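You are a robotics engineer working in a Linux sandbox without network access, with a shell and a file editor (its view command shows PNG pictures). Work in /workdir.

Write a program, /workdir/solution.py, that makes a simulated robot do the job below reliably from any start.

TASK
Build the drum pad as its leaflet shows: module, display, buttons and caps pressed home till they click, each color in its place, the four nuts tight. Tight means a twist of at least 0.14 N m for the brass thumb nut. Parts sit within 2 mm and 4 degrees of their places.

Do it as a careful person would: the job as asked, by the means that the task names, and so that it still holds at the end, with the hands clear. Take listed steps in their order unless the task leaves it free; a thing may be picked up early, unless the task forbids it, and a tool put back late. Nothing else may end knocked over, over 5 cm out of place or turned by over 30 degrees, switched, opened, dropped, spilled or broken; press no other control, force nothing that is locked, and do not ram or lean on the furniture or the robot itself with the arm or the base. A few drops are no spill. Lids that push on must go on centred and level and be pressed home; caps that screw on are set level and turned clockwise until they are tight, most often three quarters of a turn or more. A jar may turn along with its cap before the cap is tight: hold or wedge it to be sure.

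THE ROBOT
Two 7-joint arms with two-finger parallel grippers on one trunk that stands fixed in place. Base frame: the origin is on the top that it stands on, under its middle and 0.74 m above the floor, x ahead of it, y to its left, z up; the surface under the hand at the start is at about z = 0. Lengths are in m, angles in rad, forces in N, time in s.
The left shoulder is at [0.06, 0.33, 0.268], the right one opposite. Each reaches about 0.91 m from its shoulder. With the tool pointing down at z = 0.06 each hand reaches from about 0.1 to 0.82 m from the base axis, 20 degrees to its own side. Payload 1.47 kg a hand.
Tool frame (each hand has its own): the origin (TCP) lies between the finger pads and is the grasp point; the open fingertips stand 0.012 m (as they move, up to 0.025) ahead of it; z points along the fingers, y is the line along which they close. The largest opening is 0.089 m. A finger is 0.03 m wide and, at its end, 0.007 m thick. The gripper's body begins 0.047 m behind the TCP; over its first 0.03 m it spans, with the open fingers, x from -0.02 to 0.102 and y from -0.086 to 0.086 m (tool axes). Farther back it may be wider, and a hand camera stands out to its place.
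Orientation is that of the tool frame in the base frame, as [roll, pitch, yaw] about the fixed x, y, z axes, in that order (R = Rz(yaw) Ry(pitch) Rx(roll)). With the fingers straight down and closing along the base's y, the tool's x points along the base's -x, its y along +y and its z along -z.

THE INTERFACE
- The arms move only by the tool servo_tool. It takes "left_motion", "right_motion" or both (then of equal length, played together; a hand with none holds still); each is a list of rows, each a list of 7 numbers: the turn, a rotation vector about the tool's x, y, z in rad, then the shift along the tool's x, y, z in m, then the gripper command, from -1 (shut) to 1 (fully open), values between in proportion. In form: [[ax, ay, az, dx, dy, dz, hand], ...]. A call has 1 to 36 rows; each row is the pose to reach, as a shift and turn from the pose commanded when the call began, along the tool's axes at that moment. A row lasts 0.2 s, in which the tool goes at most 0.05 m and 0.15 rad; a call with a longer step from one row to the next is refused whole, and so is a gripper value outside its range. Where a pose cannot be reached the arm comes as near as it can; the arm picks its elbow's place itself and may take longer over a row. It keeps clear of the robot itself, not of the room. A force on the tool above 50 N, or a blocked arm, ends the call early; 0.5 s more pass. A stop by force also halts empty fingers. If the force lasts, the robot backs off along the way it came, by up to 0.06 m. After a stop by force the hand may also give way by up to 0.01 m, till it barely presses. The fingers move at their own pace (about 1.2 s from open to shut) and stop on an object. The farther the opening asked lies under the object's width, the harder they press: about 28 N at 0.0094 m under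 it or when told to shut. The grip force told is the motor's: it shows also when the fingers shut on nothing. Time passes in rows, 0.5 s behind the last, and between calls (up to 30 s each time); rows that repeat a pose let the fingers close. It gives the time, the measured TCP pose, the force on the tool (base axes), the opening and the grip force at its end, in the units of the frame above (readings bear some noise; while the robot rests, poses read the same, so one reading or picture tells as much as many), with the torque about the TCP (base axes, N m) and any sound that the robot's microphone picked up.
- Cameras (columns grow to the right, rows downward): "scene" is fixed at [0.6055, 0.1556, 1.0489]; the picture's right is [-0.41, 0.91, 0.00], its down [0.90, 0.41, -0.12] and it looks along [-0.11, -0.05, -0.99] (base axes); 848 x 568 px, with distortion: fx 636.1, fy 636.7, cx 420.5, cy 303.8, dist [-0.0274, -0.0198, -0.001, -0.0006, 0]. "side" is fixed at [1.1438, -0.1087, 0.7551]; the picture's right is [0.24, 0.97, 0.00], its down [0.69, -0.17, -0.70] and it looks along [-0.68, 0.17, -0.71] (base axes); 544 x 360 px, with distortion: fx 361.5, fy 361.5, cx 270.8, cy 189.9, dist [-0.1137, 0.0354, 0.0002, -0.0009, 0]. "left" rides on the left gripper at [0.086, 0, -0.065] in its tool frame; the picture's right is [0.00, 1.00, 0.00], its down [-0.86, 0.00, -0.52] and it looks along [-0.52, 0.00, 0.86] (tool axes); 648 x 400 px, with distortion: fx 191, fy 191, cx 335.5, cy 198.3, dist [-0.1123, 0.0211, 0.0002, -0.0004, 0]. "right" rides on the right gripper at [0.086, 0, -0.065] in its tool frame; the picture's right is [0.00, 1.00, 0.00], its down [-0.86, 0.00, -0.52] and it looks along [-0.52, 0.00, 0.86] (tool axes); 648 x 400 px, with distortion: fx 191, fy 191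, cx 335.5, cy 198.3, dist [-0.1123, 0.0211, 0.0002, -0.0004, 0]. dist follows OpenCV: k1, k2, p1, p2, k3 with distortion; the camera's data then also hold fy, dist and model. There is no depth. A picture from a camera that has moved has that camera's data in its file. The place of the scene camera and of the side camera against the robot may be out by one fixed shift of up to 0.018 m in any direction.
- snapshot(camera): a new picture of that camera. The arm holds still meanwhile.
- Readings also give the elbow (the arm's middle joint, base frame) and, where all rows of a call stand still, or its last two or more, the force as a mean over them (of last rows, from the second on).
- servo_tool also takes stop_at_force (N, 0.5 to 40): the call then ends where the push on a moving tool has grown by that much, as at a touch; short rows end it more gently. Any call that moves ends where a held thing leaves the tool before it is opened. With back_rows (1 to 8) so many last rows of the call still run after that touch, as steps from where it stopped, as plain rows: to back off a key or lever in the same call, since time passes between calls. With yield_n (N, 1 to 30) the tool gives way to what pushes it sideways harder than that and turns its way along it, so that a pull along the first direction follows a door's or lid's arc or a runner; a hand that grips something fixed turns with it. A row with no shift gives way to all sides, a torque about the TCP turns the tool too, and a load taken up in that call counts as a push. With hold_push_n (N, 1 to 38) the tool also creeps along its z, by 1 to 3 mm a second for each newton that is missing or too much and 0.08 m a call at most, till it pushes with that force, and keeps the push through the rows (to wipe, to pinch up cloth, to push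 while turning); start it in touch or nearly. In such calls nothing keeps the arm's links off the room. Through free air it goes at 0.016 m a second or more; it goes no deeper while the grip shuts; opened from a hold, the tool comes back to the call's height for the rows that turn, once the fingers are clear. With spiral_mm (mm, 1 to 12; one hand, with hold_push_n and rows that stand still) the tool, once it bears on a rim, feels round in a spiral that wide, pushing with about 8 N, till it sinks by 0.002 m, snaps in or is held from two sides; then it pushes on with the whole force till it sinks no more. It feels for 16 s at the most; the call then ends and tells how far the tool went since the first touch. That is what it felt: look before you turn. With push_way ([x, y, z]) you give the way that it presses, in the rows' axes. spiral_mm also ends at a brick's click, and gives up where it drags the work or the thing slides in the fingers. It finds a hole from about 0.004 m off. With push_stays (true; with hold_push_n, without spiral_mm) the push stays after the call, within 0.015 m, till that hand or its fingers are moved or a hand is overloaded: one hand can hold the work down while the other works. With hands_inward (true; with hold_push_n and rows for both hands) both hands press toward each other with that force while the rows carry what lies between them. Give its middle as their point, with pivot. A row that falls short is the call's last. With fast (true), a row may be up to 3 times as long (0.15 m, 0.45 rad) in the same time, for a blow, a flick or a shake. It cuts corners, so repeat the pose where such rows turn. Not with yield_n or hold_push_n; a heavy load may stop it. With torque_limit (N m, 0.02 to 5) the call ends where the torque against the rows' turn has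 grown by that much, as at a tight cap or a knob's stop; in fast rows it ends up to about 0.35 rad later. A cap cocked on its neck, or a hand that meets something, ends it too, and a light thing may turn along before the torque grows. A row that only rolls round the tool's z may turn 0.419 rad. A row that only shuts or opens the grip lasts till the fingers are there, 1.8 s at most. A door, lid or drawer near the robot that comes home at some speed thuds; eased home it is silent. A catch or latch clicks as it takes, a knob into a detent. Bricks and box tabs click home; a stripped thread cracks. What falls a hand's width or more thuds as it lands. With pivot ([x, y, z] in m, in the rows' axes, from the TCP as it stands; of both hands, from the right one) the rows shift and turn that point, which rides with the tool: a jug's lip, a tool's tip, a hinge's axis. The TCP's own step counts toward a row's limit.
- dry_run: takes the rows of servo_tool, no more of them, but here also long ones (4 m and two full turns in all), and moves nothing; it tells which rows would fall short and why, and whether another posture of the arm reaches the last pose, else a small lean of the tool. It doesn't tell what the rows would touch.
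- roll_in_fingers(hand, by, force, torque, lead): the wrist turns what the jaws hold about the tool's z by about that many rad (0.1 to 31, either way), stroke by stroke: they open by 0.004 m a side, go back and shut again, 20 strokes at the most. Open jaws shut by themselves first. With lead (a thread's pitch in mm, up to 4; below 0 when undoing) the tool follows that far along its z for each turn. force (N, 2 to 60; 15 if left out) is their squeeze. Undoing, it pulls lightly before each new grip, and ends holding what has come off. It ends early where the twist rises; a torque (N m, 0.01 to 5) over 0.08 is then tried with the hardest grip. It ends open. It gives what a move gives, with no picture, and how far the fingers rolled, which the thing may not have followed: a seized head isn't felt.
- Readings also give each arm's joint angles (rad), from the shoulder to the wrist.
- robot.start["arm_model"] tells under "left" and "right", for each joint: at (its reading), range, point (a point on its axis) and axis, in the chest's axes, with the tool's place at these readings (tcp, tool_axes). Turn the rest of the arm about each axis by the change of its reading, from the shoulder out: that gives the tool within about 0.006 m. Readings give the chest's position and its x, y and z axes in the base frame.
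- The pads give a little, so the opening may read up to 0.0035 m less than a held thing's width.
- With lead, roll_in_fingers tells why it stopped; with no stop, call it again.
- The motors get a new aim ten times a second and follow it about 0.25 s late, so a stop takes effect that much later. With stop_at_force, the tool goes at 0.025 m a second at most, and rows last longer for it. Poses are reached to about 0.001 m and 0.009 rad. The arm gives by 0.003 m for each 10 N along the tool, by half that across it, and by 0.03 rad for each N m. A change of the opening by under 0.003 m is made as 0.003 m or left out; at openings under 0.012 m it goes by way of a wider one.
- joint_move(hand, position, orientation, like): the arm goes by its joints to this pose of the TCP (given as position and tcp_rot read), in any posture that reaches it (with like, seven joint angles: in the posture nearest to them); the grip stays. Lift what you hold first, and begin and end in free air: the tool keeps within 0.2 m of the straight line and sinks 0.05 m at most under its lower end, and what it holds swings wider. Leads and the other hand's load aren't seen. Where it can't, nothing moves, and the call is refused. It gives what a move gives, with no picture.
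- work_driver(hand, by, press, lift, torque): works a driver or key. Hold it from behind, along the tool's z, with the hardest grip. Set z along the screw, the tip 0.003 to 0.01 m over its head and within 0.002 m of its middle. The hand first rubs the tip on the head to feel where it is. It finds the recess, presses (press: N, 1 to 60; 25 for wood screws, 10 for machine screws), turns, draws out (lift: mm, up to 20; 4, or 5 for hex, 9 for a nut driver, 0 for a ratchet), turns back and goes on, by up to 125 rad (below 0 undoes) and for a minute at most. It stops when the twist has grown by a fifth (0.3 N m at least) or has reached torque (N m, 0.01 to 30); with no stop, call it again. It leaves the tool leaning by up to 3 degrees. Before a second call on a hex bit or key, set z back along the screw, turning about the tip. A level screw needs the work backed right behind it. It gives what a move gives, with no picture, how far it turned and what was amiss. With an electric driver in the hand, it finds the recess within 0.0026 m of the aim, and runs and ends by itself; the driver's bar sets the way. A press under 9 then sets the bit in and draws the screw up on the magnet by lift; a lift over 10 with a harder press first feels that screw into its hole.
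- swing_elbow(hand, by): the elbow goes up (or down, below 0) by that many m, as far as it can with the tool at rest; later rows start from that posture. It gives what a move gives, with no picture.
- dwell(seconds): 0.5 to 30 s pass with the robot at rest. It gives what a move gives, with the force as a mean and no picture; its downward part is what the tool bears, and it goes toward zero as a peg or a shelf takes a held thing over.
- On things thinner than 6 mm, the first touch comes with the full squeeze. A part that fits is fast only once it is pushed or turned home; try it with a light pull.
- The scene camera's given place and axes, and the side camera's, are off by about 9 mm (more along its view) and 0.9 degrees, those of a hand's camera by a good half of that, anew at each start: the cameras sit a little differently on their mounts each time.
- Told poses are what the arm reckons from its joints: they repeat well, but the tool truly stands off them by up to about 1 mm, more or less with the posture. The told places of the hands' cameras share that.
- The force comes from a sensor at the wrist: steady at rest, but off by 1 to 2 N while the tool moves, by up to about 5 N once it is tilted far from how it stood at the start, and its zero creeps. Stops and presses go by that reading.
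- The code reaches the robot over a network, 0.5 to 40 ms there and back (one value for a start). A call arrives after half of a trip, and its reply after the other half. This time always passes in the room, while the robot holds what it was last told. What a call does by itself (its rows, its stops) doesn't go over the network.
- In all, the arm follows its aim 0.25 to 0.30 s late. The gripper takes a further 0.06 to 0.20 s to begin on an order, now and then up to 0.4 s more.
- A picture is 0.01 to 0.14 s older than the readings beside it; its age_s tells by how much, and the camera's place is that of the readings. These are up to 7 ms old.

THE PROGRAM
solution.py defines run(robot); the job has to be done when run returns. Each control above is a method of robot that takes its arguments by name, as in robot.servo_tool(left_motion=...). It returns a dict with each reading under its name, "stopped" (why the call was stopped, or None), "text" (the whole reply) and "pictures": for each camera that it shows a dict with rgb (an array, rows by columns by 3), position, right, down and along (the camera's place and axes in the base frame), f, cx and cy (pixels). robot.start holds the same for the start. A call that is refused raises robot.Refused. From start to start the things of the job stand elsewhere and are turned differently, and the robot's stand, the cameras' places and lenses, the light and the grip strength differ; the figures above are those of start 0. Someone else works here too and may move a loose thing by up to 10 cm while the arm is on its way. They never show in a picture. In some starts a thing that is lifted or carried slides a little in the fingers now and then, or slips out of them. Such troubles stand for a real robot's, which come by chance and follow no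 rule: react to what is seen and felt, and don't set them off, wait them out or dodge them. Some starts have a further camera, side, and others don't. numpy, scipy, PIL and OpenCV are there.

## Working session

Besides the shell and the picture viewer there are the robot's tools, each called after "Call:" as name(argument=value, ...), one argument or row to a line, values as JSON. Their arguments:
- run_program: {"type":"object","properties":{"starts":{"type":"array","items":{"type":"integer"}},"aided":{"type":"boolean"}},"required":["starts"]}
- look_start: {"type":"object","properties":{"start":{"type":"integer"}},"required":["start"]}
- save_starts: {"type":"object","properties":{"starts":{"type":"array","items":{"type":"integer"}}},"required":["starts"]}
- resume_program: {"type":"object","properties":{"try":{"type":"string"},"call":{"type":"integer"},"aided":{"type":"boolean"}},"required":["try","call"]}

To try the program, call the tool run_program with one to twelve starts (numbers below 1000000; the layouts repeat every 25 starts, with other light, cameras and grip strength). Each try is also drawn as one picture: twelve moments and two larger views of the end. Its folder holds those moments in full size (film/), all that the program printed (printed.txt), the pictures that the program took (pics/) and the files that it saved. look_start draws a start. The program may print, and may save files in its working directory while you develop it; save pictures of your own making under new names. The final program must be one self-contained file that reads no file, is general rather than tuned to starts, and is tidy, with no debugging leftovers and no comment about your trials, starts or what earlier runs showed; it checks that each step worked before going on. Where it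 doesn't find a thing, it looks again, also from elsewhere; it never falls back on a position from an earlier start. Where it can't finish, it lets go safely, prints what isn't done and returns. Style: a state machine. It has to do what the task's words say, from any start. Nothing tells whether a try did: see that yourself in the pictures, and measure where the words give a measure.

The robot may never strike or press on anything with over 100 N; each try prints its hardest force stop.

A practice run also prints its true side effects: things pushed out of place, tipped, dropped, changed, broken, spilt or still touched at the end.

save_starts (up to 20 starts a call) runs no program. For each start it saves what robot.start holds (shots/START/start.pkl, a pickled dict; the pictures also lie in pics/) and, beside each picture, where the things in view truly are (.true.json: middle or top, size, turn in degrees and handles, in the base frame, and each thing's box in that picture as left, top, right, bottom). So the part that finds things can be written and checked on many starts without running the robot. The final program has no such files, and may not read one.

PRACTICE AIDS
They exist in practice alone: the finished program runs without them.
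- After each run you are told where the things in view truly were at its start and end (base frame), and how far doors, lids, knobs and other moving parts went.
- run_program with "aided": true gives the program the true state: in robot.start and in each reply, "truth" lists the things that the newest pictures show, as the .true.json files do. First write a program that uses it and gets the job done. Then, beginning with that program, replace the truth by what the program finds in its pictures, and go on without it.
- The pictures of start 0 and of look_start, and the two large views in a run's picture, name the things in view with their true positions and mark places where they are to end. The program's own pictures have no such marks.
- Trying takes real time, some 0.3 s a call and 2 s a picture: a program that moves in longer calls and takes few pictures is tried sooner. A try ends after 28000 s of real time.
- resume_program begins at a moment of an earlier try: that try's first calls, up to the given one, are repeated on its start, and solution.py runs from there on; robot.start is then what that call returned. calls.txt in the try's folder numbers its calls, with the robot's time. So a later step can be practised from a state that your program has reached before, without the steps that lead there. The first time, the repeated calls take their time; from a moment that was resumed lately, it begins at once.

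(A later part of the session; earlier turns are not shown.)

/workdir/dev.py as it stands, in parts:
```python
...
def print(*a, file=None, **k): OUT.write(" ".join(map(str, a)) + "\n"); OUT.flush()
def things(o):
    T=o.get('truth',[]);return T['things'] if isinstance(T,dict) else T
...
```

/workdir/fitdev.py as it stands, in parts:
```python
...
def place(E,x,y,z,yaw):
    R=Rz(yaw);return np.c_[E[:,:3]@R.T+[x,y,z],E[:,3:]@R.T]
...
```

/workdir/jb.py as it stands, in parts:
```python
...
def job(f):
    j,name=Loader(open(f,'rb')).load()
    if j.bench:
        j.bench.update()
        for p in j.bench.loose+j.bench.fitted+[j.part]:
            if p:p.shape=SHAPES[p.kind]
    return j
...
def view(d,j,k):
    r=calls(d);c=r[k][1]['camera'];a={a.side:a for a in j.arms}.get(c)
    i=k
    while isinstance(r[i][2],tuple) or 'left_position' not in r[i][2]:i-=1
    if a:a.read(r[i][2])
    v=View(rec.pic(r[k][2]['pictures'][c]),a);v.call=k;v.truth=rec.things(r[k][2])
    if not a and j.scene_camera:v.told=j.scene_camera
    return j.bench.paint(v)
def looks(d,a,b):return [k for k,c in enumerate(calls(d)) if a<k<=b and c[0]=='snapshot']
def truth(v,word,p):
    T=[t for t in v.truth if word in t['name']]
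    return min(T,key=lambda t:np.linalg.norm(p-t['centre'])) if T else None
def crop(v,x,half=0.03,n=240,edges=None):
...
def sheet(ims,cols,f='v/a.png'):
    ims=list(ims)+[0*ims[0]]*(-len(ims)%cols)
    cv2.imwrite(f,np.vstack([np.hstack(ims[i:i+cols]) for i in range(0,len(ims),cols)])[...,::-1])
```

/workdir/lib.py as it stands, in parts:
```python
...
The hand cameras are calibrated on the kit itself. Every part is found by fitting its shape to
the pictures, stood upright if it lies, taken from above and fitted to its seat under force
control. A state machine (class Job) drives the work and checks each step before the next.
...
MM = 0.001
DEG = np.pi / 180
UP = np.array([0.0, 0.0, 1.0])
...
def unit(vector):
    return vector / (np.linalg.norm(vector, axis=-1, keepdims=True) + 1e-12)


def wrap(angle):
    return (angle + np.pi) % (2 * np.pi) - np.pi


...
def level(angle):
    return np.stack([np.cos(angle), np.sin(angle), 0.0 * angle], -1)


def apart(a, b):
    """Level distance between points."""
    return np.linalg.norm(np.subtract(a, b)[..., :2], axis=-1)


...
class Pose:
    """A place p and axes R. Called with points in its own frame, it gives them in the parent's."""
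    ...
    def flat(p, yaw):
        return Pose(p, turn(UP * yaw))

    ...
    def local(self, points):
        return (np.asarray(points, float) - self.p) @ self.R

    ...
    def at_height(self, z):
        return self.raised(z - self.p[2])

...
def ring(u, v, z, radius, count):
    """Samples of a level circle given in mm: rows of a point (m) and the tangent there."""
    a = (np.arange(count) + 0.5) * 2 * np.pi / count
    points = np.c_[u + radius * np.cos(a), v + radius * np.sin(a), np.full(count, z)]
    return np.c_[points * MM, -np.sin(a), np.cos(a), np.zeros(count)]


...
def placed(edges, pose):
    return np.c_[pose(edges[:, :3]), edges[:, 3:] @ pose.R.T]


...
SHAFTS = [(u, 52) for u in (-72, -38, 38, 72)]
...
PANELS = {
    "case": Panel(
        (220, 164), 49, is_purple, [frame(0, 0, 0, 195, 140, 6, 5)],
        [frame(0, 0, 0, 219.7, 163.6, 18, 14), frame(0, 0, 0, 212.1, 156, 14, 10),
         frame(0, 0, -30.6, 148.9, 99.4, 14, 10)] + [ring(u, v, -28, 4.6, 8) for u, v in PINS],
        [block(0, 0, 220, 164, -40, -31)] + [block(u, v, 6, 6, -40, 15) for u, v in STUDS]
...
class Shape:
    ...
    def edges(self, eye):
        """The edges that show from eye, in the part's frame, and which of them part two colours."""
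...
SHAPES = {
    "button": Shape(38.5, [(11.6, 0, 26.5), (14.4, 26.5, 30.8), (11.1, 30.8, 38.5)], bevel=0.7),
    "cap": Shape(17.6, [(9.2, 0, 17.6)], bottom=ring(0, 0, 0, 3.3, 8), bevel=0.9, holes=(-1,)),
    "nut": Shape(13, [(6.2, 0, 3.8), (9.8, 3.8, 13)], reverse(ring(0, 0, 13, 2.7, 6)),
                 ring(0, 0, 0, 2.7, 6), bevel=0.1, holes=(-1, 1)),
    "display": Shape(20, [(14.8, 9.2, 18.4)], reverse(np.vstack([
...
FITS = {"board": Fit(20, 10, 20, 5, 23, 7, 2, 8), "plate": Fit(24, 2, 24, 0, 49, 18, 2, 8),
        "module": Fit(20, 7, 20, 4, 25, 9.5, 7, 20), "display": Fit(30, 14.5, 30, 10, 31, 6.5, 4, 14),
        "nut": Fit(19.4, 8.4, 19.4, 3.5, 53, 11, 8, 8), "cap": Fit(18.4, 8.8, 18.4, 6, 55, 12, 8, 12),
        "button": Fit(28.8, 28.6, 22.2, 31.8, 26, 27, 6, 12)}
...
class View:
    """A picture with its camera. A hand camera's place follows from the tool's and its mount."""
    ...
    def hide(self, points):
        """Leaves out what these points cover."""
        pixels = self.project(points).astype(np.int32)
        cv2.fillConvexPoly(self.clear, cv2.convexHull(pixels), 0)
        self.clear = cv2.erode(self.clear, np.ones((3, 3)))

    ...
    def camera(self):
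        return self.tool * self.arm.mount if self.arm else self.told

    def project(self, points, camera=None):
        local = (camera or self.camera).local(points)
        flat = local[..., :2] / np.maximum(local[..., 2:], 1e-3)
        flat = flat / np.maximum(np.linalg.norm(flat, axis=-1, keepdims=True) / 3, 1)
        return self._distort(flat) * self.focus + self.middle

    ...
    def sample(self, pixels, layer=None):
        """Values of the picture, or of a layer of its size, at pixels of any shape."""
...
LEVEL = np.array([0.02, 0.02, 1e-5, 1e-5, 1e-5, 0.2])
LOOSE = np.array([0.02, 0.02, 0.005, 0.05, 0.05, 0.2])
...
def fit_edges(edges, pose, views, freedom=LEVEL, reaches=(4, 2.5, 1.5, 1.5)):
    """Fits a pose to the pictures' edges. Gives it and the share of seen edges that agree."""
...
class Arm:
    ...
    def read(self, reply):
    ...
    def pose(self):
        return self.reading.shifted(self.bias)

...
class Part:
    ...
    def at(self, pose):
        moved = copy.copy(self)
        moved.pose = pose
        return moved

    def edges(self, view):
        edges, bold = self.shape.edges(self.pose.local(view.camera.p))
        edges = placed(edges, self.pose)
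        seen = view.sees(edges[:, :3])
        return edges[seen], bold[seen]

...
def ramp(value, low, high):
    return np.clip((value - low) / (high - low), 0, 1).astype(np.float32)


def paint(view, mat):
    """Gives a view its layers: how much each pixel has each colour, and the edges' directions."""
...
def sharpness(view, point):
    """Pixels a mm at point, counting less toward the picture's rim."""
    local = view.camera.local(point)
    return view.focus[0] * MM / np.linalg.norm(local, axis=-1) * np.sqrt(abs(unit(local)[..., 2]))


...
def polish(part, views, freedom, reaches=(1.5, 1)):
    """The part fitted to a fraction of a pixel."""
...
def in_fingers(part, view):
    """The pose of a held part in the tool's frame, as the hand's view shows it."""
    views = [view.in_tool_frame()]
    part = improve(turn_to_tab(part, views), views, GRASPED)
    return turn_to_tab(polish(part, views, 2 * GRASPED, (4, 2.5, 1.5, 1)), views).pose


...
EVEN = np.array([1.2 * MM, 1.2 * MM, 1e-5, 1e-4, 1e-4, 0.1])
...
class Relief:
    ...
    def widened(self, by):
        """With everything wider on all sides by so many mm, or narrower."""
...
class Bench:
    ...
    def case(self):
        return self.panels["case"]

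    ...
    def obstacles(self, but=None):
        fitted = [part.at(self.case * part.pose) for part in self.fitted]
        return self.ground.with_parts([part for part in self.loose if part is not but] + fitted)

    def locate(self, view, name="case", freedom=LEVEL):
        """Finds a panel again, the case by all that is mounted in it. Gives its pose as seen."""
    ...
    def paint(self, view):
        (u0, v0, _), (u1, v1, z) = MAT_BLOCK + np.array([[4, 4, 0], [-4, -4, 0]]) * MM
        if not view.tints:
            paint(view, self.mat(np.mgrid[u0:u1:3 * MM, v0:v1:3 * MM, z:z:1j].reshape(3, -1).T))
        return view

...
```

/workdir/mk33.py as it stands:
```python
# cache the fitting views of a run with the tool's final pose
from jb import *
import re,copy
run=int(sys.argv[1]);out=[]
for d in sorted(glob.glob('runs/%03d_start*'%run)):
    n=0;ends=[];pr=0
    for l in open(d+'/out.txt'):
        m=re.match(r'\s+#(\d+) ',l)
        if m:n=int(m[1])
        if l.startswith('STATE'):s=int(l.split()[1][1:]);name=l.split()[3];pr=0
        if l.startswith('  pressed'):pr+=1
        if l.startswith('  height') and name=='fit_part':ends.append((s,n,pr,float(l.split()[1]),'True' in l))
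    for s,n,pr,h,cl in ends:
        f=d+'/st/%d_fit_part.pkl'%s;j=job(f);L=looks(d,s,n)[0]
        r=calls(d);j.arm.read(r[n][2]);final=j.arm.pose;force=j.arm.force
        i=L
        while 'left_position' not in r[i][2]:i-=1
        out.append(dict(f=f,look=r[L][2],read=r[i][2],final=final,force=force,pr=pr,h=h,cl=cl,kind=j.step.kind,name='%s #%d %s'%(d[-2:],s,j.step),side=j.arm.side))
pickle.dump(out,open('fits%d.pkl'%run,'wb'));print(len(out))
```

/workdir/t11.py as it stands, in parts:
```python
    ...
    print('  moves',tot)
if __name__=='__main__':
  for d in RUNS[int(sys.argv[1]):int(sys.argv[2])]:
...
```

```bash
cd /workdir && sed -n 155,208p src/a_geometry.py; cat > t34.py <<'E'
from jb import *
import lib
D=pickle.load(open('fits18.pkl','rb'))
def load(e):
    j=job(e['f']);j.arm.read(e['read']);v=View(rec.pic(e['look']['pictures'][j.arm.side]),j.arm);v.truth=rec.things(e['look']);j.bench.paint(v)
    return j,v
def outline(b,v,parts=True,shafts=True):
    places={'plate':b.mounted['plate']} if 'plate' in b.mounted else {'case':Pose(),**b.mounted}
    E=np.vstack([placed(PANELS[k].edges,p) for k,p in places.items()])
    for p in b.fitted:
        if p.kind in('button','cap'):E=E[apart(E[:,:3],p.pose.p)>0.014]
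    if not shafts and 'plate' in places:
        for u,w in SHAFTS:E=E[apart(E[:,:3],np.array([u,w,0])*MM)>0.006]
    P=b.case(E[:,:3]);rays=P+np.arange(0.007,0.08,0.002)[:,None,None]*unit(v.camera.p-P)
    E=E[(b.obstacles().widened(2)(rays)<rays[...,2]+MM).all(0)]
    if parts and 'plate' in places:
        for p in b.fitted:
            if p.kind in('button','cap','nut'):
                e,bold=p.shape.edges(p.pose.local(b.case.local(v.camera.p)));e=placed(e[bold],p.pose)
                E=np.vstack([E,e[e[:,2]>places['plate'].p[2]-0.5*MM]])
    return E
if __name__=='__main__':
  out=[]
  for e in D:
    if e['kind']=='display':continue
    j,v=load(e);b=j.bench;h0=j.held;h=in_fingers(j.part.at(j.held),v);v.hide(j.arm.pose(j.part.at(h).skin))
    R={}
    def err(case,h):
        return (e['final'].R.T@((e['final']*h).p-(case*j.place).p)/MM)[:2]
    c0=b.case
    E=outline(b,v,False);p,s=fit_edges(E,c0,[v],LEVEL,(3,2,1.5,1.2));R['A']=np.r_[err(p,h),s]
    p,s=fit_edges(E,c0,[v],LOOSE,(3,2,1.5,1.2));R['Aloose']=np.r_[err(p,h),s];R['dz']=np.r_[((p*j.place).p-(c0*j.place).p)[2]/MM,p.tilt/DEG,0]
    E=outline(b,v,False,False);p,s=fit_edges(E,c0,[v],LEVEL,(3,2,1.5,1.2));R['Anoshaft']=np.r_[err(p,h),s]
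    E=outline(b,v,True);p,s=fit_edges(E,c0,[v],LEVEL,(3,2,1.5,1.2));R['B']=np.r_[err(p,h),s];R['Bh0']=np.r_[err(p,h0),s]
    p,s=fit_edges(E,c0,[v],LOOSE,(3,2,1.5,1.2));R['Bloose']=np.r_[err(p,h),s]
    R['prior']=np.r_[err(c0,h),0]
    try:p=b.locate(v);R['old']=np.r_[err(p,h),0]
    except Setback:R['old']=R['A']*np.nan
    out.append((e['name'],e['kind'],e['pr'],R))
  pickle.dump(out,open('o34.pkl','wb'))
  for k in ('module','nut','button','cap'):
    print(k)
    for var in out[0][3]:
        A=np.array([o[3][var] for o in out if o[1]==k and 'nut at (-100, 72)' not in o[0][:4]]);print('   %-9s'%var,np.nanmean(A,0),np.nanstd(A,0),'max',np.nanmax(np.hypot(A[:,0],A[:,1])).round(1),'minshare',A[:,2].min().round(2))
E
export OMP_NUM_THREADS=1; time python3 t34.py
```

```text
        return Poses(self.p + self.R @ pose.p, self.R @ pose.R)

    def raised(self, by):
        return Poses(self.p + np.multiply.outer(by, UP), self.R)


def ring(u, v, z, radius, count):
    """Samples of a level circle given in mm: rows of a point (m) and the tangent there."""
    a = (np.arange(count) + 0.5) * 2 * np.pi / count
    points = np.c_[u + radius * np.cos(a), v + radius * np.sin(a), np.full(count, z)]
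    return np.c_[points * MM, -np.sin(a), np.cos(a), np.zeros(count)]


def line(start, end, count):
    """Samples of a straight edge given in mm, in the form of ring()."""
    start, end = np.array(start, float), np.array(end, float)
    share = (np.arange(count)[:, None] + 1) / (count + 1)
    return np.c_[(start + share * (end - start)) * MM, np.tile(unit(end - start), (count, 1))]


def frame(u, v, z, width, depth, across, along):
    """Samples of a level rectangle given in mm, in the form of ring()."""
    corners = [(u + i * width / 2, v + j * depth / 2, z)
               for i, j in ((-1, -1), (1, -1), (1, 1), (-1, 1))]
    return np.vstack([line(corners[k], corners[(k + 1) % 4], (across, along)[k % 2])
                      for k in range(4)])


def placed(edges, pose):
    return np.c_[pose(edges[:, :3]), edges[:, 3:] @ pose.R.T]


def box_points(low, high, spacing):
    """Points on the faces of a box."""
    ticks = [np.linspace(a, b, max(2, int(np.ceil(abs(b - a) / spacing)) + 1))
             for a, b in zip(low, high)]
    grid = np.stack(np.meshgrid(*ticks, indexing="ij"), -1).reshape(-1, 3)
    return grid[(np.isclose(grid, low) | np.isclose(grid, high)).any(1)]


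def least_squares(residuals, count, firmness, noise, rounds=4):
    """Robust Gauss-Newton from zero. firmness(x) gives further residuals, which are trusted."""
    x = np.zeros(count)
    for _ in range(rounds):
        r, prior = residuals(x), firmness(x)
        steps = x + 1e-5 * np.eye(count)
        slope = np.stack([residuals(s) - r for s in steps], 1) / 1e-5
        hold = np.stack([firmness(s) - prior for s in steps], 1) / 1e-5
        weight = 1 / (1 + (r / noise) ** 2)
        normal = slope.T @ (slope * weight[:, None]) + hold.T @ hold + 1e-3 * np.eye(count)
        x = x - np.linalg.solve(normal, slope.T @ (r * weight) + hold.T @ prior)
    return x


module
   A         [0.29 0.13 0.79] [0.34 0.34 0.03] max 1.1 minshare 0.72
   Aloose    [ 0.34 -0.04  0.8 ] [0.36 0.34 0.01] max 1.3 minshare 0.79
   dz        [0.47 0.49 0.  ] [0.39 0.27 0.  ] max 1.5 minshare 0.0
   Anoshaft  [0.29 0.13 0.79] [0.34 0.34 0.03] max 1.1 minshare 0.72
   B         [0.29 0.13 0.79] [0.34 0.34 0.03] max 1.1 minshare 0.72
   Bh0       [-0.02  0.13  0.79] [0.29 0.34 0.03] max 0.7 minshare 0.72
   Bloose    [ 0.34 -0.04  0.8 ] [0.36 0.34 0.01] max 1.3 minshare 0.79
   prior     [0.01 0.24 0.  ] [0.57 0.41 0.  ] max 1.2 minshare 0.0
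   old       [0.29 0.13 0.  ] [0.34 0.34 0.  ] max 1.1 minshare 0.0
nut
   A         [-0.18  0.06  0.88] [0.72 0.7  0.1 ] max 2.0 minshare 0.37
   Aloose    [-0.57  0.16  0.9 ] [0.98 0.57 0.09] max 3.0 minshare 0.61
   dz        [0.37 0.21 0.  ] [0.48 0.16 0.  ] max 1.9 minshare 0.0
   Anoshaft  [-0.18  0.07  0.89] [0.72 0.71 0.1 ] max 2.1 minshare 0.38
   B         [-0.19  0.08  0.86] [0.74 0.71 0.11] max 2.1 minshare 0.32
   Bh0       [0.25 0.08 0.86] [0.6  0.7  0.11] max 1.9 minshare 0.32
   Bloose    [-0.53  0.21  0.87] [1.03 0.6  0.09] max 3.0 minshare 0.53
   prior     [-0.49  0.1   0.  ] [0.73 0.74 0.  ] max 2.4 minshare 0.0
   old       [-0.22  0.09  0.  ] [0.64 0.64 0.  ] max 2.1 minshare 0.0
button
   A         [-0.28  0.09  0.86] [0.6  0.39 0.07] max 2.9 minshare 0.61
   Aloose    [-0.57  0.07  0.87] [0.64 0.4  0.07] max 2.4 minshare 0.65
   dz        [0.69 0.31 0.  ] [0.86 0.2  0.  ] max 3.6 minshare 0.0
   Anoshaft  [-0.28  0.09  0.86] [0.6  0.38 0.07] max 3.0 minshare 0.61
   B         [-0.09  0.01  0.83] [0.59 0.37 0.05] max 2.8 minshare 0.68
   Bh0       [0.34 0.01 0.83] [0.66 0.37 0.05] max 2.0 minshare 0.68
   Bloose    [-0.29  0.05  0.86] [0.58 0.38 0.04] max 2.8 minshare 0.69
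   prior     [-0.27  0.09  0.  ] [0.62 0.51 0.  ] max 2.4 minshare 0.0
   old       [-0.21  0.08  0.  ] [0.53 0.36 0.  ] max 2.2 minshare 0.0
cap
   A         [0.16 0.12 0.91] [0.69 0.46 0.05] max 2.1 minshare 0.8
   Aloose    [0.06 0.09 0.95] [0.8  0.53 0.04] max 2.4 minshare 0.81
   dz        [0.35 0.26 0.  ] [0.46 0.14 0.  ] max 1.4 minshare 0.0
   Anoshaft  [0.13 0.1  0.94] [0.67 0.43 0.06] max 2.0 minshare 0.83
   B         [0.35 0.02 0.85] [0.69 0.4  0.04] max 2.1 minshare 0.78
   Bh0       [0.29 0.02 0.85] [0.76 0.4  0.04] max 2.1 minshare 0.78
   Bloose    [0.26 0.06 0.87] [0.7  0.38 0.04] max 2.1 minshare 0.8
   prior     [0.22 0.26 0.  ] [0.68 0.85 0.  ] max 2.9 minshare 0.0
   old       [0.3  0.09 0.  ] [0.68 0.45 0.  ] max 2.1 minshare 0.0
real	0m33.088s
user	0m32.847s
sys	0m0.180s
```

```bash
cd /workdir && cat > t35.py <<'E'
from t34 import *
O={o[0]:o for o in pickle.load(open('o34.pkl','rb'))}
ims=[]
for e in D:
    if e['kind']!=sys.argv[1] or np.hypot(*O[e['name']][3]['B'][:2])<float(sys.argv[2]):continue
    j,v=load(e);b=j.bench;h=in_fingers(j.part.at(j.held),v);v.hide(j.arm.pose(j.part.at(h).skin))
    E=outline(b,v,True);p,s=fit_edges(E,b.case,[v],LEVEL,(3,2,1.5,1.2))
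    seat=p*j.place;held=j.part.at(j.arm.pose*h)
    R=O[e['name']][3];print(e['name'],e['side'],e['pr'],'B',R['B'],'loose',R['Bloose'],'prior',R['prior'][:2],'dz',R['dz'][:2],'R%.2f'%apart(seat.p,j.arm.shoulder),'tw%.1f'%j.arm.twist,'F',e['force'])
    top={'nut':64,'cap':67,'button':53}[e['kind']];r={'nut':2.5,'cap':3,'button':12.1}[e['kind']]
    st=placed(ring(0,0,top,r,10),seat.at_height(0))
    ed=np.vstack([placed(E,p),st,held.shape.edges(held.pose.local(v.camera.p))[0][:0],placed(held.shape.edges(held.pose.local(v.camera.p))[0],held.pose)])
    ims.append(crop(v,seat.p+UP*0.012,0.035,400,ed))
sheet(ims,4)
E
export OMP_NUM_THREADS=1; time python3 t35.py nut 1.3
```

```text
50 #816 the brass nut at (100, 72) right 5 B [-1.11 -1.76  0.92] loose [-1.58 -0.85  0.94] prior [-1.19 -0.31] dz [0.72 0.2 ] R0.41 tw0.9 F [-0.4  3.1 -0.9]
51 #183 the brass nut at (-100, -72) right 3 B [-0.13  1.4   0.94] loose [-0.43  0.81  0.96] prior [-1.05  0.63] dz [0.46 0.16] R0.54 tw-0.5 F [ 0.1 -0.2  0.4]
51 #266 the brass nut at (100, 72) right 1 B [-1.3  -0.15  0.89] loose [-1.45  0.51  0.97] prior [-0.31  2.17] dz [0.55 0.17] R0.55 tw-0.4 F [-0.4 -0.6  0.8]
51 #406 the brass nut at (-100, 72) left 1 B [-0.79  1.66  0.78] loose [-1.29  1.3   0.74] prior [-2.03  0.35] dz [0.39 0.24] R0.57 tw-0.5 F [-1.  -0.7  0.3]
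52 #234 the brass nut at (100, 72) right 4 B [-1.6  -0.56  0.94] loose [-1.51 -0.55  0.94] prior [-1.85  0.56] dz [-0.38  0.17] R0.36 tw0.8 F [-0.6  0.4  0.2]
52 #432 the brass nut at (-100, 72) right 7 B [ 1.77 -0.72  0.91] loose [ 1.86 -0.85  0.91] prior [ 1.35 -0.72] dz [-0.02  0.11] R0.40 tw1.8 F [0.1 1.7 1. ]
57 #200 the brass nut at (100, 72) right 1 B [-1.8  -0.66  0.32] loose [-2.96 -0.67  0.53] prior [-1.72 -0.11] dz [1.66 0.95] R0.48 tw1.3 F [-0.3 -0.3  0.7]
57 #356 the brass nut at (-100, 72) right 4 B [-1.8   0.1   0.93] loose [-1.75  0.1   0.92] prior [-1.66  0.31] dz [0.1  0.17] R0.37 tw0.4 F [ 1.   0.6 -2.1]
59 #181 the brass nut at (-100, -72) right 1 B [-0.24  1.64  0.85] loose [-1.14  0.38  0.97] prior [-1.  0.] dz [1.12 0.15] R0.56 tw0.4 F [ 2.1 -1.5  0.3]
59 #251 the brass nut at (100, 72) right 5 B [-1.45 -1.54  0.75] loose [-1.75 -0.17  0.95] prior [-1.24 -0.83] dz [0.92 0.23] R0.41 tw0.6 F [-0.1 -0.6 -0.3]
real	0m1.328s
user	0m1.258s
sys	0m0.084s
```

View /workdir/v/a.png

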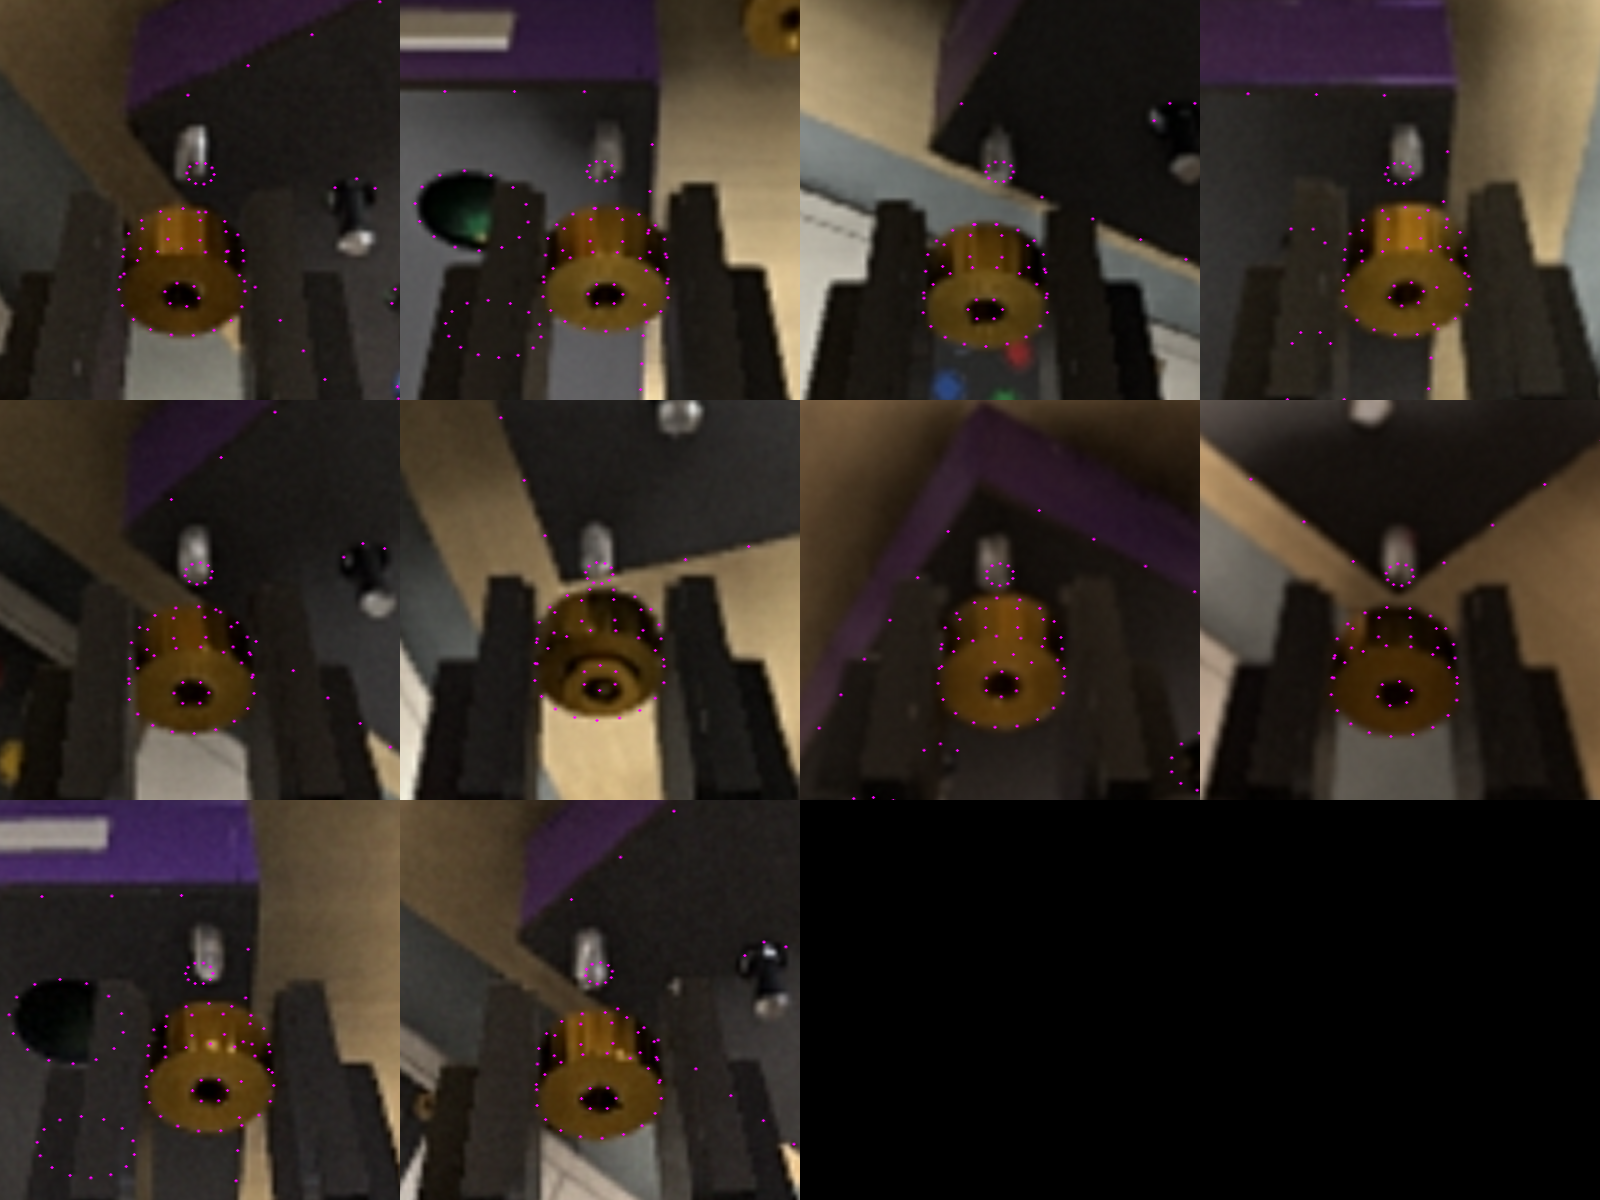

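```bash
cd /workdir
cat > t36.py <<'E'
from t34 import *
out=[]
for e in D:
    if e['kind']=='display' or e['name'].startswith('52 #432') or not(e['cl'] or e['kind']=='nut'):continue
    j,v=load(e);b=j.bench;h0=j.held;h=in_fingers(j.part.at(j.held),v);v.hide(j.arm.pose(j.part.at(h).skin))
    R={};fit=FITS[e['kind']]
    def err(seat,h):return (e['final'].R.T@((e['final']*h).p-seat)/MM)[:2]
    def ray(p,z):
        q=p(np.r_[j.place.p[:2],z-0.049]);c=v.camera.p;return c+(q-c)*(z-c[2])/(q[2]-c[2])
    c0=b.case;z=fit.foot+fit.entry
    for nm,E in(('A',outline(b,v,False,False)),('B',outline(b,v,True,False))):
        p,s=fit_edges(E,c0,[v],LEVEL,(3,2,1.5,1.2));R[nm]=np.r_[err((p*j.place).p,h),s]
        for fn,fr in(('L',LOOSE),('Z',np.array([.02,.02,.005,1e-5,1e-5,.2]))):
            p,s=fit_edges(E,c0,[v],fr,(4,2.5,1.5,1.2));R[nm+fn]=np.r_[err(ray(p,z),h),s]
            R[nm+fn+'h0']=np.r_[err((p*j.place).p,h0),s]
            R[nm+fn+'mix']=(R[nm+fn]+R[nm+fn+'h0'])/2
    R['dz']=np.r_[((p*j.place).p-(c0*j.place).p)[2]/MM,(h.p-h0.p)[0]/MM,0]
    out.append((e['name'],e['kind'],e['pr'],R,e['side']))
pickle.dump(out,open('o36.pkl','wb'))
for k in ('module','nut','button','cap'):
    print(k)
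    for var in out[0][3]:
        A=np.array([o[3][var] for o in out if o[1]==k]);print('   %-9s'%var,np.nanmean(A,0),np.nanstd(A,0),'max',np.nanmax(np.hypot(A[:,0],A[:,1])).round(1),'minshare',A[:,2].min().round(2))
E
export OMP_NUM_THREADS=1; time python3 t36.py
```

```text
module
   A         [0.29 0.13 0.79] [0.34 0.34 0.03] max 1.1 minshare 0.72
   AL        [ 0.65 -0.08  0.8 ] [0.46 0.35 0.01] max 1.7 minshare 0.78
   ALh0      [ 0.03 -0.05  0.8 ] [0.3  0.34 0.01] max 0.8 minshare 0.78
   ALmix     [ 0.34 -0.07  0.8 ] [0.34 0.34 0.01] max 1.2 minshare 0.78
   AZ        [0.44 0.15 0.8 ] [0.38 0.32 0.01] max 1.3 minshare 0.78
   AZh0      [-0.02  0.16  0.8 ] [0.29 0.31 0.01] max 0.8 minshare 0.78
   AZmix     [0.21 0.15 0.8 ] [0.3  0.32 0.01] max 0.9 minshare 0.78
   B         [0.29 0.13 0.79] [0.34 0.34 0.03] max 1.1 minshare 0.72
   BL        [ 0.65 -0.08  0.8 ] [0.46 0.35 0.01] max 1.7 minshare 0.78
   BLh0      [ 0.03 -0.05  0.8 ] [0.3  0.34 0.01] max 0.8 minshare 0.78
   BLmix     [ 0.34 -0.07  0.8 ] [0.34 0.34 0.01] max 1.2 minshare 0.78
   BZ        [0.44 0.15 0.8 ] [0.38 0.32 0.01] max 1.3 minshare 0.78
   BZh0      [-0.02  0.16  0.8 ] [0.29 0.31 0.01] max 0.8 minshare 0.78
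   BZmix     [0.21 0.15 0.8 ] [0.3  0.32 0.01] max 0.9 minshare 0.78
   dz        [0.22 0.31 0.  ] [0.24 0.27 0.  ] max 0.8 minshare 0.0
nut
   A         [-0.23  0.09  0.89] [0.66 0.71 0.1 ] max 2.1 minshare 0.38
   AL        [-0.52  0.15  0.89] [0.79 0.55 0.1 ] max 2.5 minshare 0.64
   ALh0      [-0.55  0.15  0.89] [1.4  0.54 0.1 ] max 4.3 minshare 0.64
   ALmix     [-0.53  0.15  0.89] [1.06 0.54 0.1 ] max 2.9 minshare 0.64
   AZ        [-0.34  0.17  0.9 ] [0.75 0.57 0.08] max 2.3 minshare 0.7
   AZh0      [-0.18  0.17  0.9 ] [1.05 0.57 0.08] max 3.3 minshare 0.7
   AZmix     [-0.26  0.17  0.9 ] [0.88 0.57 0.08] max 2.7 minshare 0.7
   B         [-0.24  0.11  0.86] [0.68 0.71 0.11] max 2.2 minshare 0.33
   BL        [-0.59  0.23  0.87] [0.82 0.69 0.1 ] max 3.3 minshare 0.6
   BLh0      [-0.41  0.24  0.87] [1.29 0.68 0.1 ] max 4.0 minshare 0.6
   BLmix     [-0.5   0.23  0.87] [1.01 0.68 0.1 ] max 3.0 minshare 0.6
   BZ        [-0.25  0.2   0.89] [0.76 0.58 0.08] max 2.3 minshare 0.63
   BZh0      [-0.07  0.2   0.89] [1.02 0.57 0.08] max 3.3 minshare 0.63
   BZmix     [-0.16  0.2   0.89] [0.87 0.58 0.08] max 2.7 minshare 0.63
   dz        [ 0.41 -0.5   0.  ] [0.57 0.34 0.  ] max 2.7 minshare 0.0
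button
   A         [-0.32  0.11  0.86] [0.49 0.35 0.07] max 1.8 minshare 0.61
   AL        [-0.21  0.08  0.88] [0.44 0.34 0.07] max 1.5 minshare 0.62
   ALh0      [-0.16  0.09  0.88] [0.61 0.36 0.07] max 1.6 minshare 0.62
   ALmix     [-0.19  0.08  0.88] [0.4  0.35 0.07] max 1.1 minshare 0.62
   AZ        [-0.31  0.07  0.87] [0.46 0.34 0.07] max 1.6 minshare 0.62
   AZh0      [-0.05  0.08  0.87] [0.52 0.36 0.07] max 1.6 minshare 0.62
   AZmix     [-0.18  0.08  0.87] [0.4  0.35 0.07] max 1.1 minshare 0.62
   B         [-0.13  0.03  0.83] [0.51 0.34 0.05] max 2.1 minshare 0.68
   BL        [-0.11  0.06  0.86] [0.45 0.3  0.04] max 1.8 minshare 0.69
   BLh0      [0.12 0.07 0.86] [0.6  0.33 0.04] max 1.7 minshare 0.69
   BLmix     [0.   0.07 0.86] [0.44 0.31 0.04] max 1.2 minshare 0.69
   BZ        [-0.14  0.04  0.85] [0.44 0.32 0.05] max 1.9 minshare 0.68
   BZh0      [0.18 0.05 0.85] [0.6  0.34 0.05] max 1.7 minshare 0.68
   BZmix     [0.02 0.04 0.85] [0.45 0.33 0.05] max 1.2 minshare 0.68
   dz        [ 0.3  -0.45  0.  ] [0.27 0.52 0.  ] max 1.8 minshare 0.0
cap
   A         [0.01 0.07 0.94] [0.61 0.4  0.05] max 1.6 minshare 0.83
   AL        [0.17 0.02 0.97] [0.67 0.49 0.04] max 1.9 minshare 0.83
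   ALh0      [-0.16  0.02  0.97] [0.77 0.48 0.04] max 2.1 minshare 0.83
   ALmix     [0.01 0.02 0.97] [0.67 0.49 0.04] max 2.0 minshare 0.83
   AZ        [0.21 0.03 0.97] [0.69 0.39 0.04] max 2.2 minshare 0.86
   AZh0      [-0.2   0.03  0.97] [0.7  0.38 0.04] max 1.7 minshare 0.86
   AZmix     [0.01 0.03 0.97] [0.67 0.38 0.04] max 2.0 minshare 0.86
   B         [0.27 0.01 0.85] [0.66 0.38 0.03] max 2.0 minshare 0.77
   BL        [0.35 0.06 0.87] [0.67 0.34 0.03] max 2.1 minshare 0.78
   BLh0      [0.08 0.06 0.87] [0.71 0.33 0.03] max 2.0 minshare 0.78
   BLmix     [0.21 0.06 0.87] [0.65 0.33 0.03] max 2.1 minshare 0.78
   BZ        [0.43 0.05 0.86] [0.67 0.34 0.03] max 2.4 minshare 0.79
   BZh0      [0.03 0.05 0.86] [0.69 0.34 0.03] max 1.9 minshare 0.79
   BZmix     [0.23 0.05 0.86] [0.65 0.34 0.03] max 2.2 minshare 0.79
   dz        [0.39 0.09 0.  ] [0.24 0.36 0.  ] max 1.1 minshare 0.0
real	0m20.324s
user	0m20.086s
sys	0m0.188s
```

```bash
cd /workdir && for s in 50 51 52 53 54 55 56 57 58 59; do echo "== $s"; ./lg 18 $s | awk '/display/{p=1} /plate/{p=0} p' | grep -v 'take_part\|recover\|set_down\|board\|inspect\|SETBACK\|fit_part\|pressed' | sed 's/part sc [0-9.]* lead [0-9.]* //; s/c[0-9.]* pick.*ERR/ERR/' | head -12 | cut -c1-100; done
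```

```text
== 50
 tilt 0 l FIT ERR [-0.21 0.01 -0.01] tilt 0.0/0 yaw -1.05
 in_fingers [ -0. -14.5]
 held [-0.14 -0. 24.58] [ 0. -0. -14.44] ERR [ 0.08 -0.02 -0.12] tilt 0.3/1 yaw 13.59
 height 11.0 clicked False xy [ 0.9 -1.16]
 in_fingers [-0.3 22.8]
 tilt 0 l FIT ERR [0.23 0.24 0.01] tilt 0.0/0 yaw 1.50
 in_fingers [-0.3 -8.2]
 held [-0.15 -0.02 25.15] [ 0. -0. -8.27] ERR [ 0.59 -0.24 -0.09] tilt 0.2/0 yaw 9.28
 height 11.1 clicked False xy [ 2.12 -0.98]
 in_fingers [-0.3 19.4]
 tilt 0 l FIT ERR [ 0.02 -0.24 -0. ] tilt 0.0/0 yaw 1.29
 in_fingers [-0.5 -8. ]
== 51
 tilt 0 l FIT ERR [-1.19 0.59 -0. ] tilt 0.0/0 yaw 0.30
 in_fingers [-0.3 1.2]
 held [-0.83 0.01 25.19] [ 0. -0. 1.24] ERR [-2.04 -0.11 -0.2 ] tilt 0.0/0 yaw -1.15
 height -0.5 clicked True xy [-0.83 -0.28]
#146 190.1 press the slate display at (0, 52)
== 52
 tilt 17 l stage ERR [ 0.02 0.21 -0.86] tilt 17.9/23 yaw -0.09
 tilt 0 l stage ERR [ 0.36 0.78 -0. ] tilt 0.0/0 yaw -2.10
 tilt 0 l stage ERR [0.35 0.37 0. ] tilt 0.0/0 yaw -2.35
 tilt 0 l FIT ERR [-0.14 0.74 0.01] tilt 0.0/0 yaw -2.94
 in_fingers [ 0. -3.8]
 held [-0.47 0.02 25.18] [ 0. 0.01 -3.84] ERR [-0.42 0.25 0.11] tilt 0.2/0 yaw 0.74
 height -0.8 clicked True xy [-0.13 -0.2 ]
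#137 236.3 press the slate display at (0, 52)
== 53
 tilt 0 r FIT ERR [ 0.16 -0.8 0.01] tilt 0.0/0 yaw -0.44
 in_fingers [ 0.1 -0.5]
 held [ 0.22 -0. 24.69] [-0. -0. -0.47] ERR [ 0.93 -0.79 0. ] tilt 0.2/0 yaw 0.47
 height 6.3 clicked True xy [-0.09 0.27]
#99 160.3 press the slate display at (0, 52)
== 54
 tilt 0 l FIT ERR [0.1 0.59 0.01] tilt 0.0/0 yaw -1.51
 in_fingers [-0.3 1.9]
 held [-0.22 0.01 24.8 ] [-0. -0. 1.85] ERR [-0.28 0.85 0.11] tilt 0.2/0 yaw -3.59
 height 10.6 clicked False xy [ 1.27 -0.67]
 in_fingers [-0.2 -5.1]
 held [-0.42 -0.01 24.79] [-0. -0.01 -3.2 ] ERR [0.08 0.47 0.21] tilt 0.4/1 yaw 1.18
 height -0.4 clicked True xy [0.48 0.36]
#180 219.5 press the slate display at (0, 52)
== 55
 tilt 0 l FIT ERR [ 0.37 -0.48 0. ] tilt 0.0/0 yaw -2.41
 in_fingers [-0.3 -4.9]
 held [-0.28 -0.02 24.68] [ 0. -0. -4.83] ERR [ 0.19 -0.43 -0.11] tilt 0.0/0 yaw 2.56
 height 10.0 clicked False xy [ 1.83 -1.15]
 in_fingers [-0.4 10.2]
 held [-0.64 0.01 24.69] [-0. 0.01 5.36] ERR [ 0.8 -0.81 -0.21] tilt 0.1/1 yaw -8.38
 height 11.1 clicked False xy [ 2. -1.6]
 tilt 0 r FIT ERR [ 0.26 -0.16 -0.01] tilt 0.0/0 yaw -1.39
 in_fingers [ 0.1 -1.6]
 held [ 0.35 0.03 25.52] [ 0. 0. -1.19] ERR [ 0.4 -1.04 0.39] tilt 0.1/0 yaw -0.30
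 height 0.5 clicked False xy [ 0.44 -0.78]
#343 372.6 press the slate display at (0, 52)
== 56
 tilt 0 r FIT ERR [ 0.32 0.02 -0.01] tilt 0.0/0 yaw -0.77
 in_fingers [ 0.4 -0.2]
 held [ 0.53 0. 24.8 ] [0. 0. 0.34] ERR [-0.07 0.38 0.5 ] tilt 0.3/0 yaw -1.12
 height 0.8 clicked False xy [ 0.32 -0.15]
#120 177.8 press the slate display at (0, 52)
== 57
 tilt 0 l FIT ERR [-0.77 0.82 0. ] tilt 0.0/0 yaw -1.63
 in_fingers [-0.3 -1.1]
 held [-0.44 0. 25.39] [-0. 0. -1.04] ERR [-0.59 0.52 -0.2 ] tilt 0.1/0 yaw -0.63
 height -0.3 clicked True xy [ 0.19 -0.08]
#105 159.7 press the slate display at (0, 52)
== 58
 tilt 0 r FIT ERR [ 0.22 -0.27 -0.01] tilt 0.0/0 yaw 0.98
 in_fingers [-0.2 1.9]
 held [ 0.37 0.01 25.54] [ 0. -0. 1.93] ERR [-0.46 0.14 -0.52] tilt 0.3/0 yaw -0.87
 height -0.6 clicked True xy [-0.09 -0.21]
#104 160.5 press the slate display at (0, 52)
== 59
 tilt 0 l FIT ERR [-0.34 0.33 -0. ] tilt 0.0/0 yaw -2.58
 in_fingers [-0.3 -4.4]
 held [-0.42 -0.01 24.75] [-0.01 -0. -4.49] ERR [-0.15 0.33 -0.22] tilt 0.1/0 yaw 2.54
 height -0.4 clicked True xy [-0.07 0.81]
#124 180.0 press the slate display at (0, 52)
```

```bash
cd /workdir && cat > t37.py <<'E'
from jb import *
import re
S=[]
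for run in (16,17,18):
  for d in sorted(glob.glob('runs/%03d_start*'%run)):
    try:T=[l.split() for l in open(d+'/out.txt') if l.startswith('STATE')]
    except: continue
    for a,b in zip(T,T[1:]):
        if a[3]=='inspect' and 'display' in a and b[3]=='take_part':
            try:j=job(d+'/st/%s_take_part.pkl'%b[1][1:]);V=[view(d,j,k) for k in looks(d,int(a[1][1:]),int(b[1][1:]))]
            except Exception as x:print(d,x);continue
            t=truth(V[-1],'display',j.part.pose.p)
            if t and t['tilt']<2:S.append((d[5:]+a[1],j.part,V,t))
for s in S:
    for v in s[2]:v.fields=None;v.shade=None;v.arm.robot=None
pickle.dump(S,open('disp.pkl','wb'));print(len(S))
ims=[]
for n,p,V,t in S[::2][:16]:
    for v in V[:2]:ims.append(crop(v,p.pose.p+UP*0.008,0.022,200,p.edges(v)[0]))
sheet(ims,8)
E
export OMP_NUM_THREADS=1; time python3 t37.py 2>&1 | tail -5
```

```text
22
real	0m4.274s
user	0m3.356s
sys	0m0.767s
```

View /workdir/v/a.png

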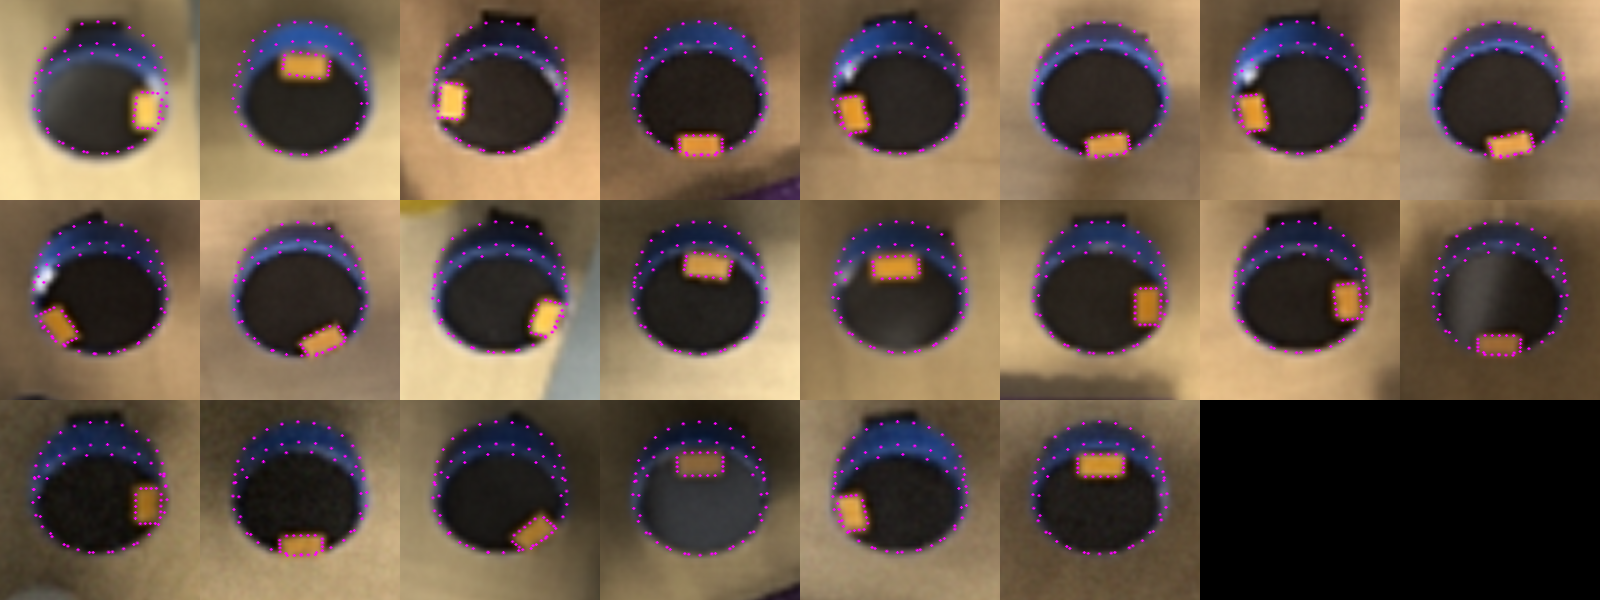

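```bash
cd /workdir && cat > t38.py <<'E'
from jb import *
S=pickle.load(open('disp.pkl','rb'))
def tab(part,views,dz=0,rad=(9,10.5,12)):
    angles=np.arange(-50,50.1,2)*DEG
    spots=part.pose(np.array(rad)[:,None,None]*MM*level(angles-np.pi/2)+UP*(part.shape.height/2+dz*MM))
    gold=np.full(len(angles),1e-6)
    for view in views:
        r,_,b=np.moveaxis(view.sample(view.project(spots)),-1,0)
        gold+=np.maximum(r-1.5*b,0).sum(0)*sharpness(view,part.pose.p)
    gold=ramp(gold/gold.max(),0.3,0.7)
    return part.at(part.pose*Pose.flat((0,0,0),gold@angles/gold.sum()))
R={}
for n,p,V,t in S:
    V=V[:2];p.shape=SHAPES['display']
    def E(q):return wrap(q.pose.yaw-t['yaw']*DEG)/DEG
    r={'old':E(p),'polish':E(polish(p,V,EVEN)),'polish3':E(polish(p,V,EVEN,(1.5,1,1)))}
    for dz in(0.35,0.7,1.0):r['tab%.1f'%dz]=E(tab(p,V,dz))
    P=[polish(p,[v],EVEN) for v in V]
    r['pv']=np.mean([E(q) for q in P]);r['pv0']=E(P[0]);r['pv1']=E(P[-1])
    for dz in(0.35,0.7):
        e=[E(tab(q,[v],dz)) for q,v in zip(P,V)];r['pvtab%.1f'%dz]=np.mean(e);r['pvtab%.1f_0'%dz]=e[0];r['pvtab%.1f_1'%dz]=e[-1]
    for k in r:R.setdefault(k,[]).append(r[k])
for k in R:A=np.array(R[k]);print('%-12s'%k,A.mean().round(2),A.std().round(2),abs(A).max().round(1),A.round(1))
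E
export OMP_NUM_THREADS=1; time python3 t38.py 2>&1 | tail -25
```

```text
old          -0.9 2.16 8.1 [-8.1 -1.7  0.9 -1.   1.5  1.3  2.   0.5  1.1  0.7  0.3 -2.1 -2.4 -2.9 -0.4 -1.5 -2.4 -1.4 -0.8 -1.6  1.  -2.6]
polish       -0.05 0.58 1.2 [-1.  -0.7  0.4 -0.1  0.2  0.6  0.6 -0.1  0.4  0.2  1.2 -0.9 -1.1 -0.7 -0.2  0.3 -0.1 -0.6 -0.4  0.1  0.3  0.4]
polish3      0.01 0.56 1.3 [-0.4 -0.7  0.4  0.   0.2  0.8  0.6 -0.1  0.3  0.3  1.3 -0.8 -1.  -0.6 -0.2  0.2 -0.1 -0.6 -0.4  0.4  0.2  0.6]
tab0.3       -0.83 2.04 8.6 [-8.6 -2.5  0.4 -0.5  0.9  0.7  1.4  0.2  0.7  0.2  0.9 -1.6 -1.8 -2.3  0.2 -0.9 -1.8 -0.9 -0.4 -1.2  0.5 -2.1]
tab0.7       -0.72 1.85 8.0 [-8.  -3.  -0.1 -0.1  0.3  0.1  0.9 -0.1  0.3 -0.3  1.5 -1.1 -1.3 -1.7  0.8 -0.2 -1.3 -0.3  0.1 -0.7 -0.  -1.6]
tab1.0       -0.6 1.79 7.4 [-7.4 -3.3 -0.5  0.3 -0.2 -0.4  0.4 -0.4 -0.1 -0.7  2.  -0.7 -0.8 -1.2  1.3  0.3 -0.8  0.2  0.5 -0.2 -0.4 -1.2]
pv           -0.19 0.71 1.9 [-1.9 -1.2  0.2 -0.1  0.3  0.7  0.8 -0.2  0.4  0.3  0.9 -1.  -1.3 -1.2 -0.2 -0.1 -0.  -0.7 -0.1  0.1  0.1 -0. ]
pv0          -0.25 0.99 2.7 [-2.7 -2.  -0.1 -0.6  0.1  1.   0.7 -0.2 -0.   0.3  0.8 -1.  -1.6 -1.5 -0.2  0.2  0.9 -0.7  0.4 -0.2  1.  -0.2]
pv1          -0.14 0.66 1.1 [-1.  -0.3  0.5  0.4  0.4  0.4  0.8 -0.2  0.9  0.3  1.  -1.  -1.1 -0.8 -0.3 -0.3 -1.  -0.7 -0.6  0.3 -0.9  0.1]
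pvtab0.3     -0.51 1.07 2.7 [-2.7 -1.   0.3 -0.8  1.1  0.6  1.3 -0.2  0.5  0.3  0.9 -1.4 -1.9 -1.8 -0.3 -1.  -1.6 -1.2 -0.5 -0.5  0.4 -1.7]
pvtab0.3_0   -0.57 1.55 4.7 [-4.7 -1.2  0.5 -1.4  1.5  1.2  2.2  0.3  0.6  0.3  0.8 -0.8 -1.6 -1.3 -2.1 -1.2 -1.8 -2.1 -0.7 -1.1  1.4 -1.5]
pvtab0.3_1   -0.45 1.02 2.3 [-0.6 -0.8  0.1 -0.2  0.6  0.1  0.4 -0.6  0.3  0.2  1.1 -2.  -2.2 -2.3  1.5 -0.8 -1.5 -0.4 -0.3  0.1 -0.6 -1.9]
pvtab0.7     -0.37 0.81 2.0 [-2.  -1.7 -0.4 -0.2  0.5  0.   0.8 -0.5  0.1 -0.3  1.7 -0.8 -1.4 -1.2  0.4 -0.3 -0.9 -0.6 -0.2  0.1 -0.2 -1.1]
pvtab0.7_0   -0.53 1.08 3.3 [-3.3 -2.5 -0.9 -0.1  0.3 -0.2  1.  -0.8 -0.5 -1.   2.1 -0.9 -1.8 -1.3 -0.7  0.2 -0.4 -0.6 -0.  -0.1  0.1 -0.3]
pvtab0.7_1   -0.22 0.84 2.0 [-0.6 -0.9  0.2 -0.3  0.7  0.2  0.7 -0.2  0.6  0.4  1.3 -0.8 -1.  -1.1  1.4 -0.7 -1.5 -0.6 -0.3  0.3 -0.6 -2. ]
real	0m0.874s
user	0m0.767s
sys	0m0.108s
```

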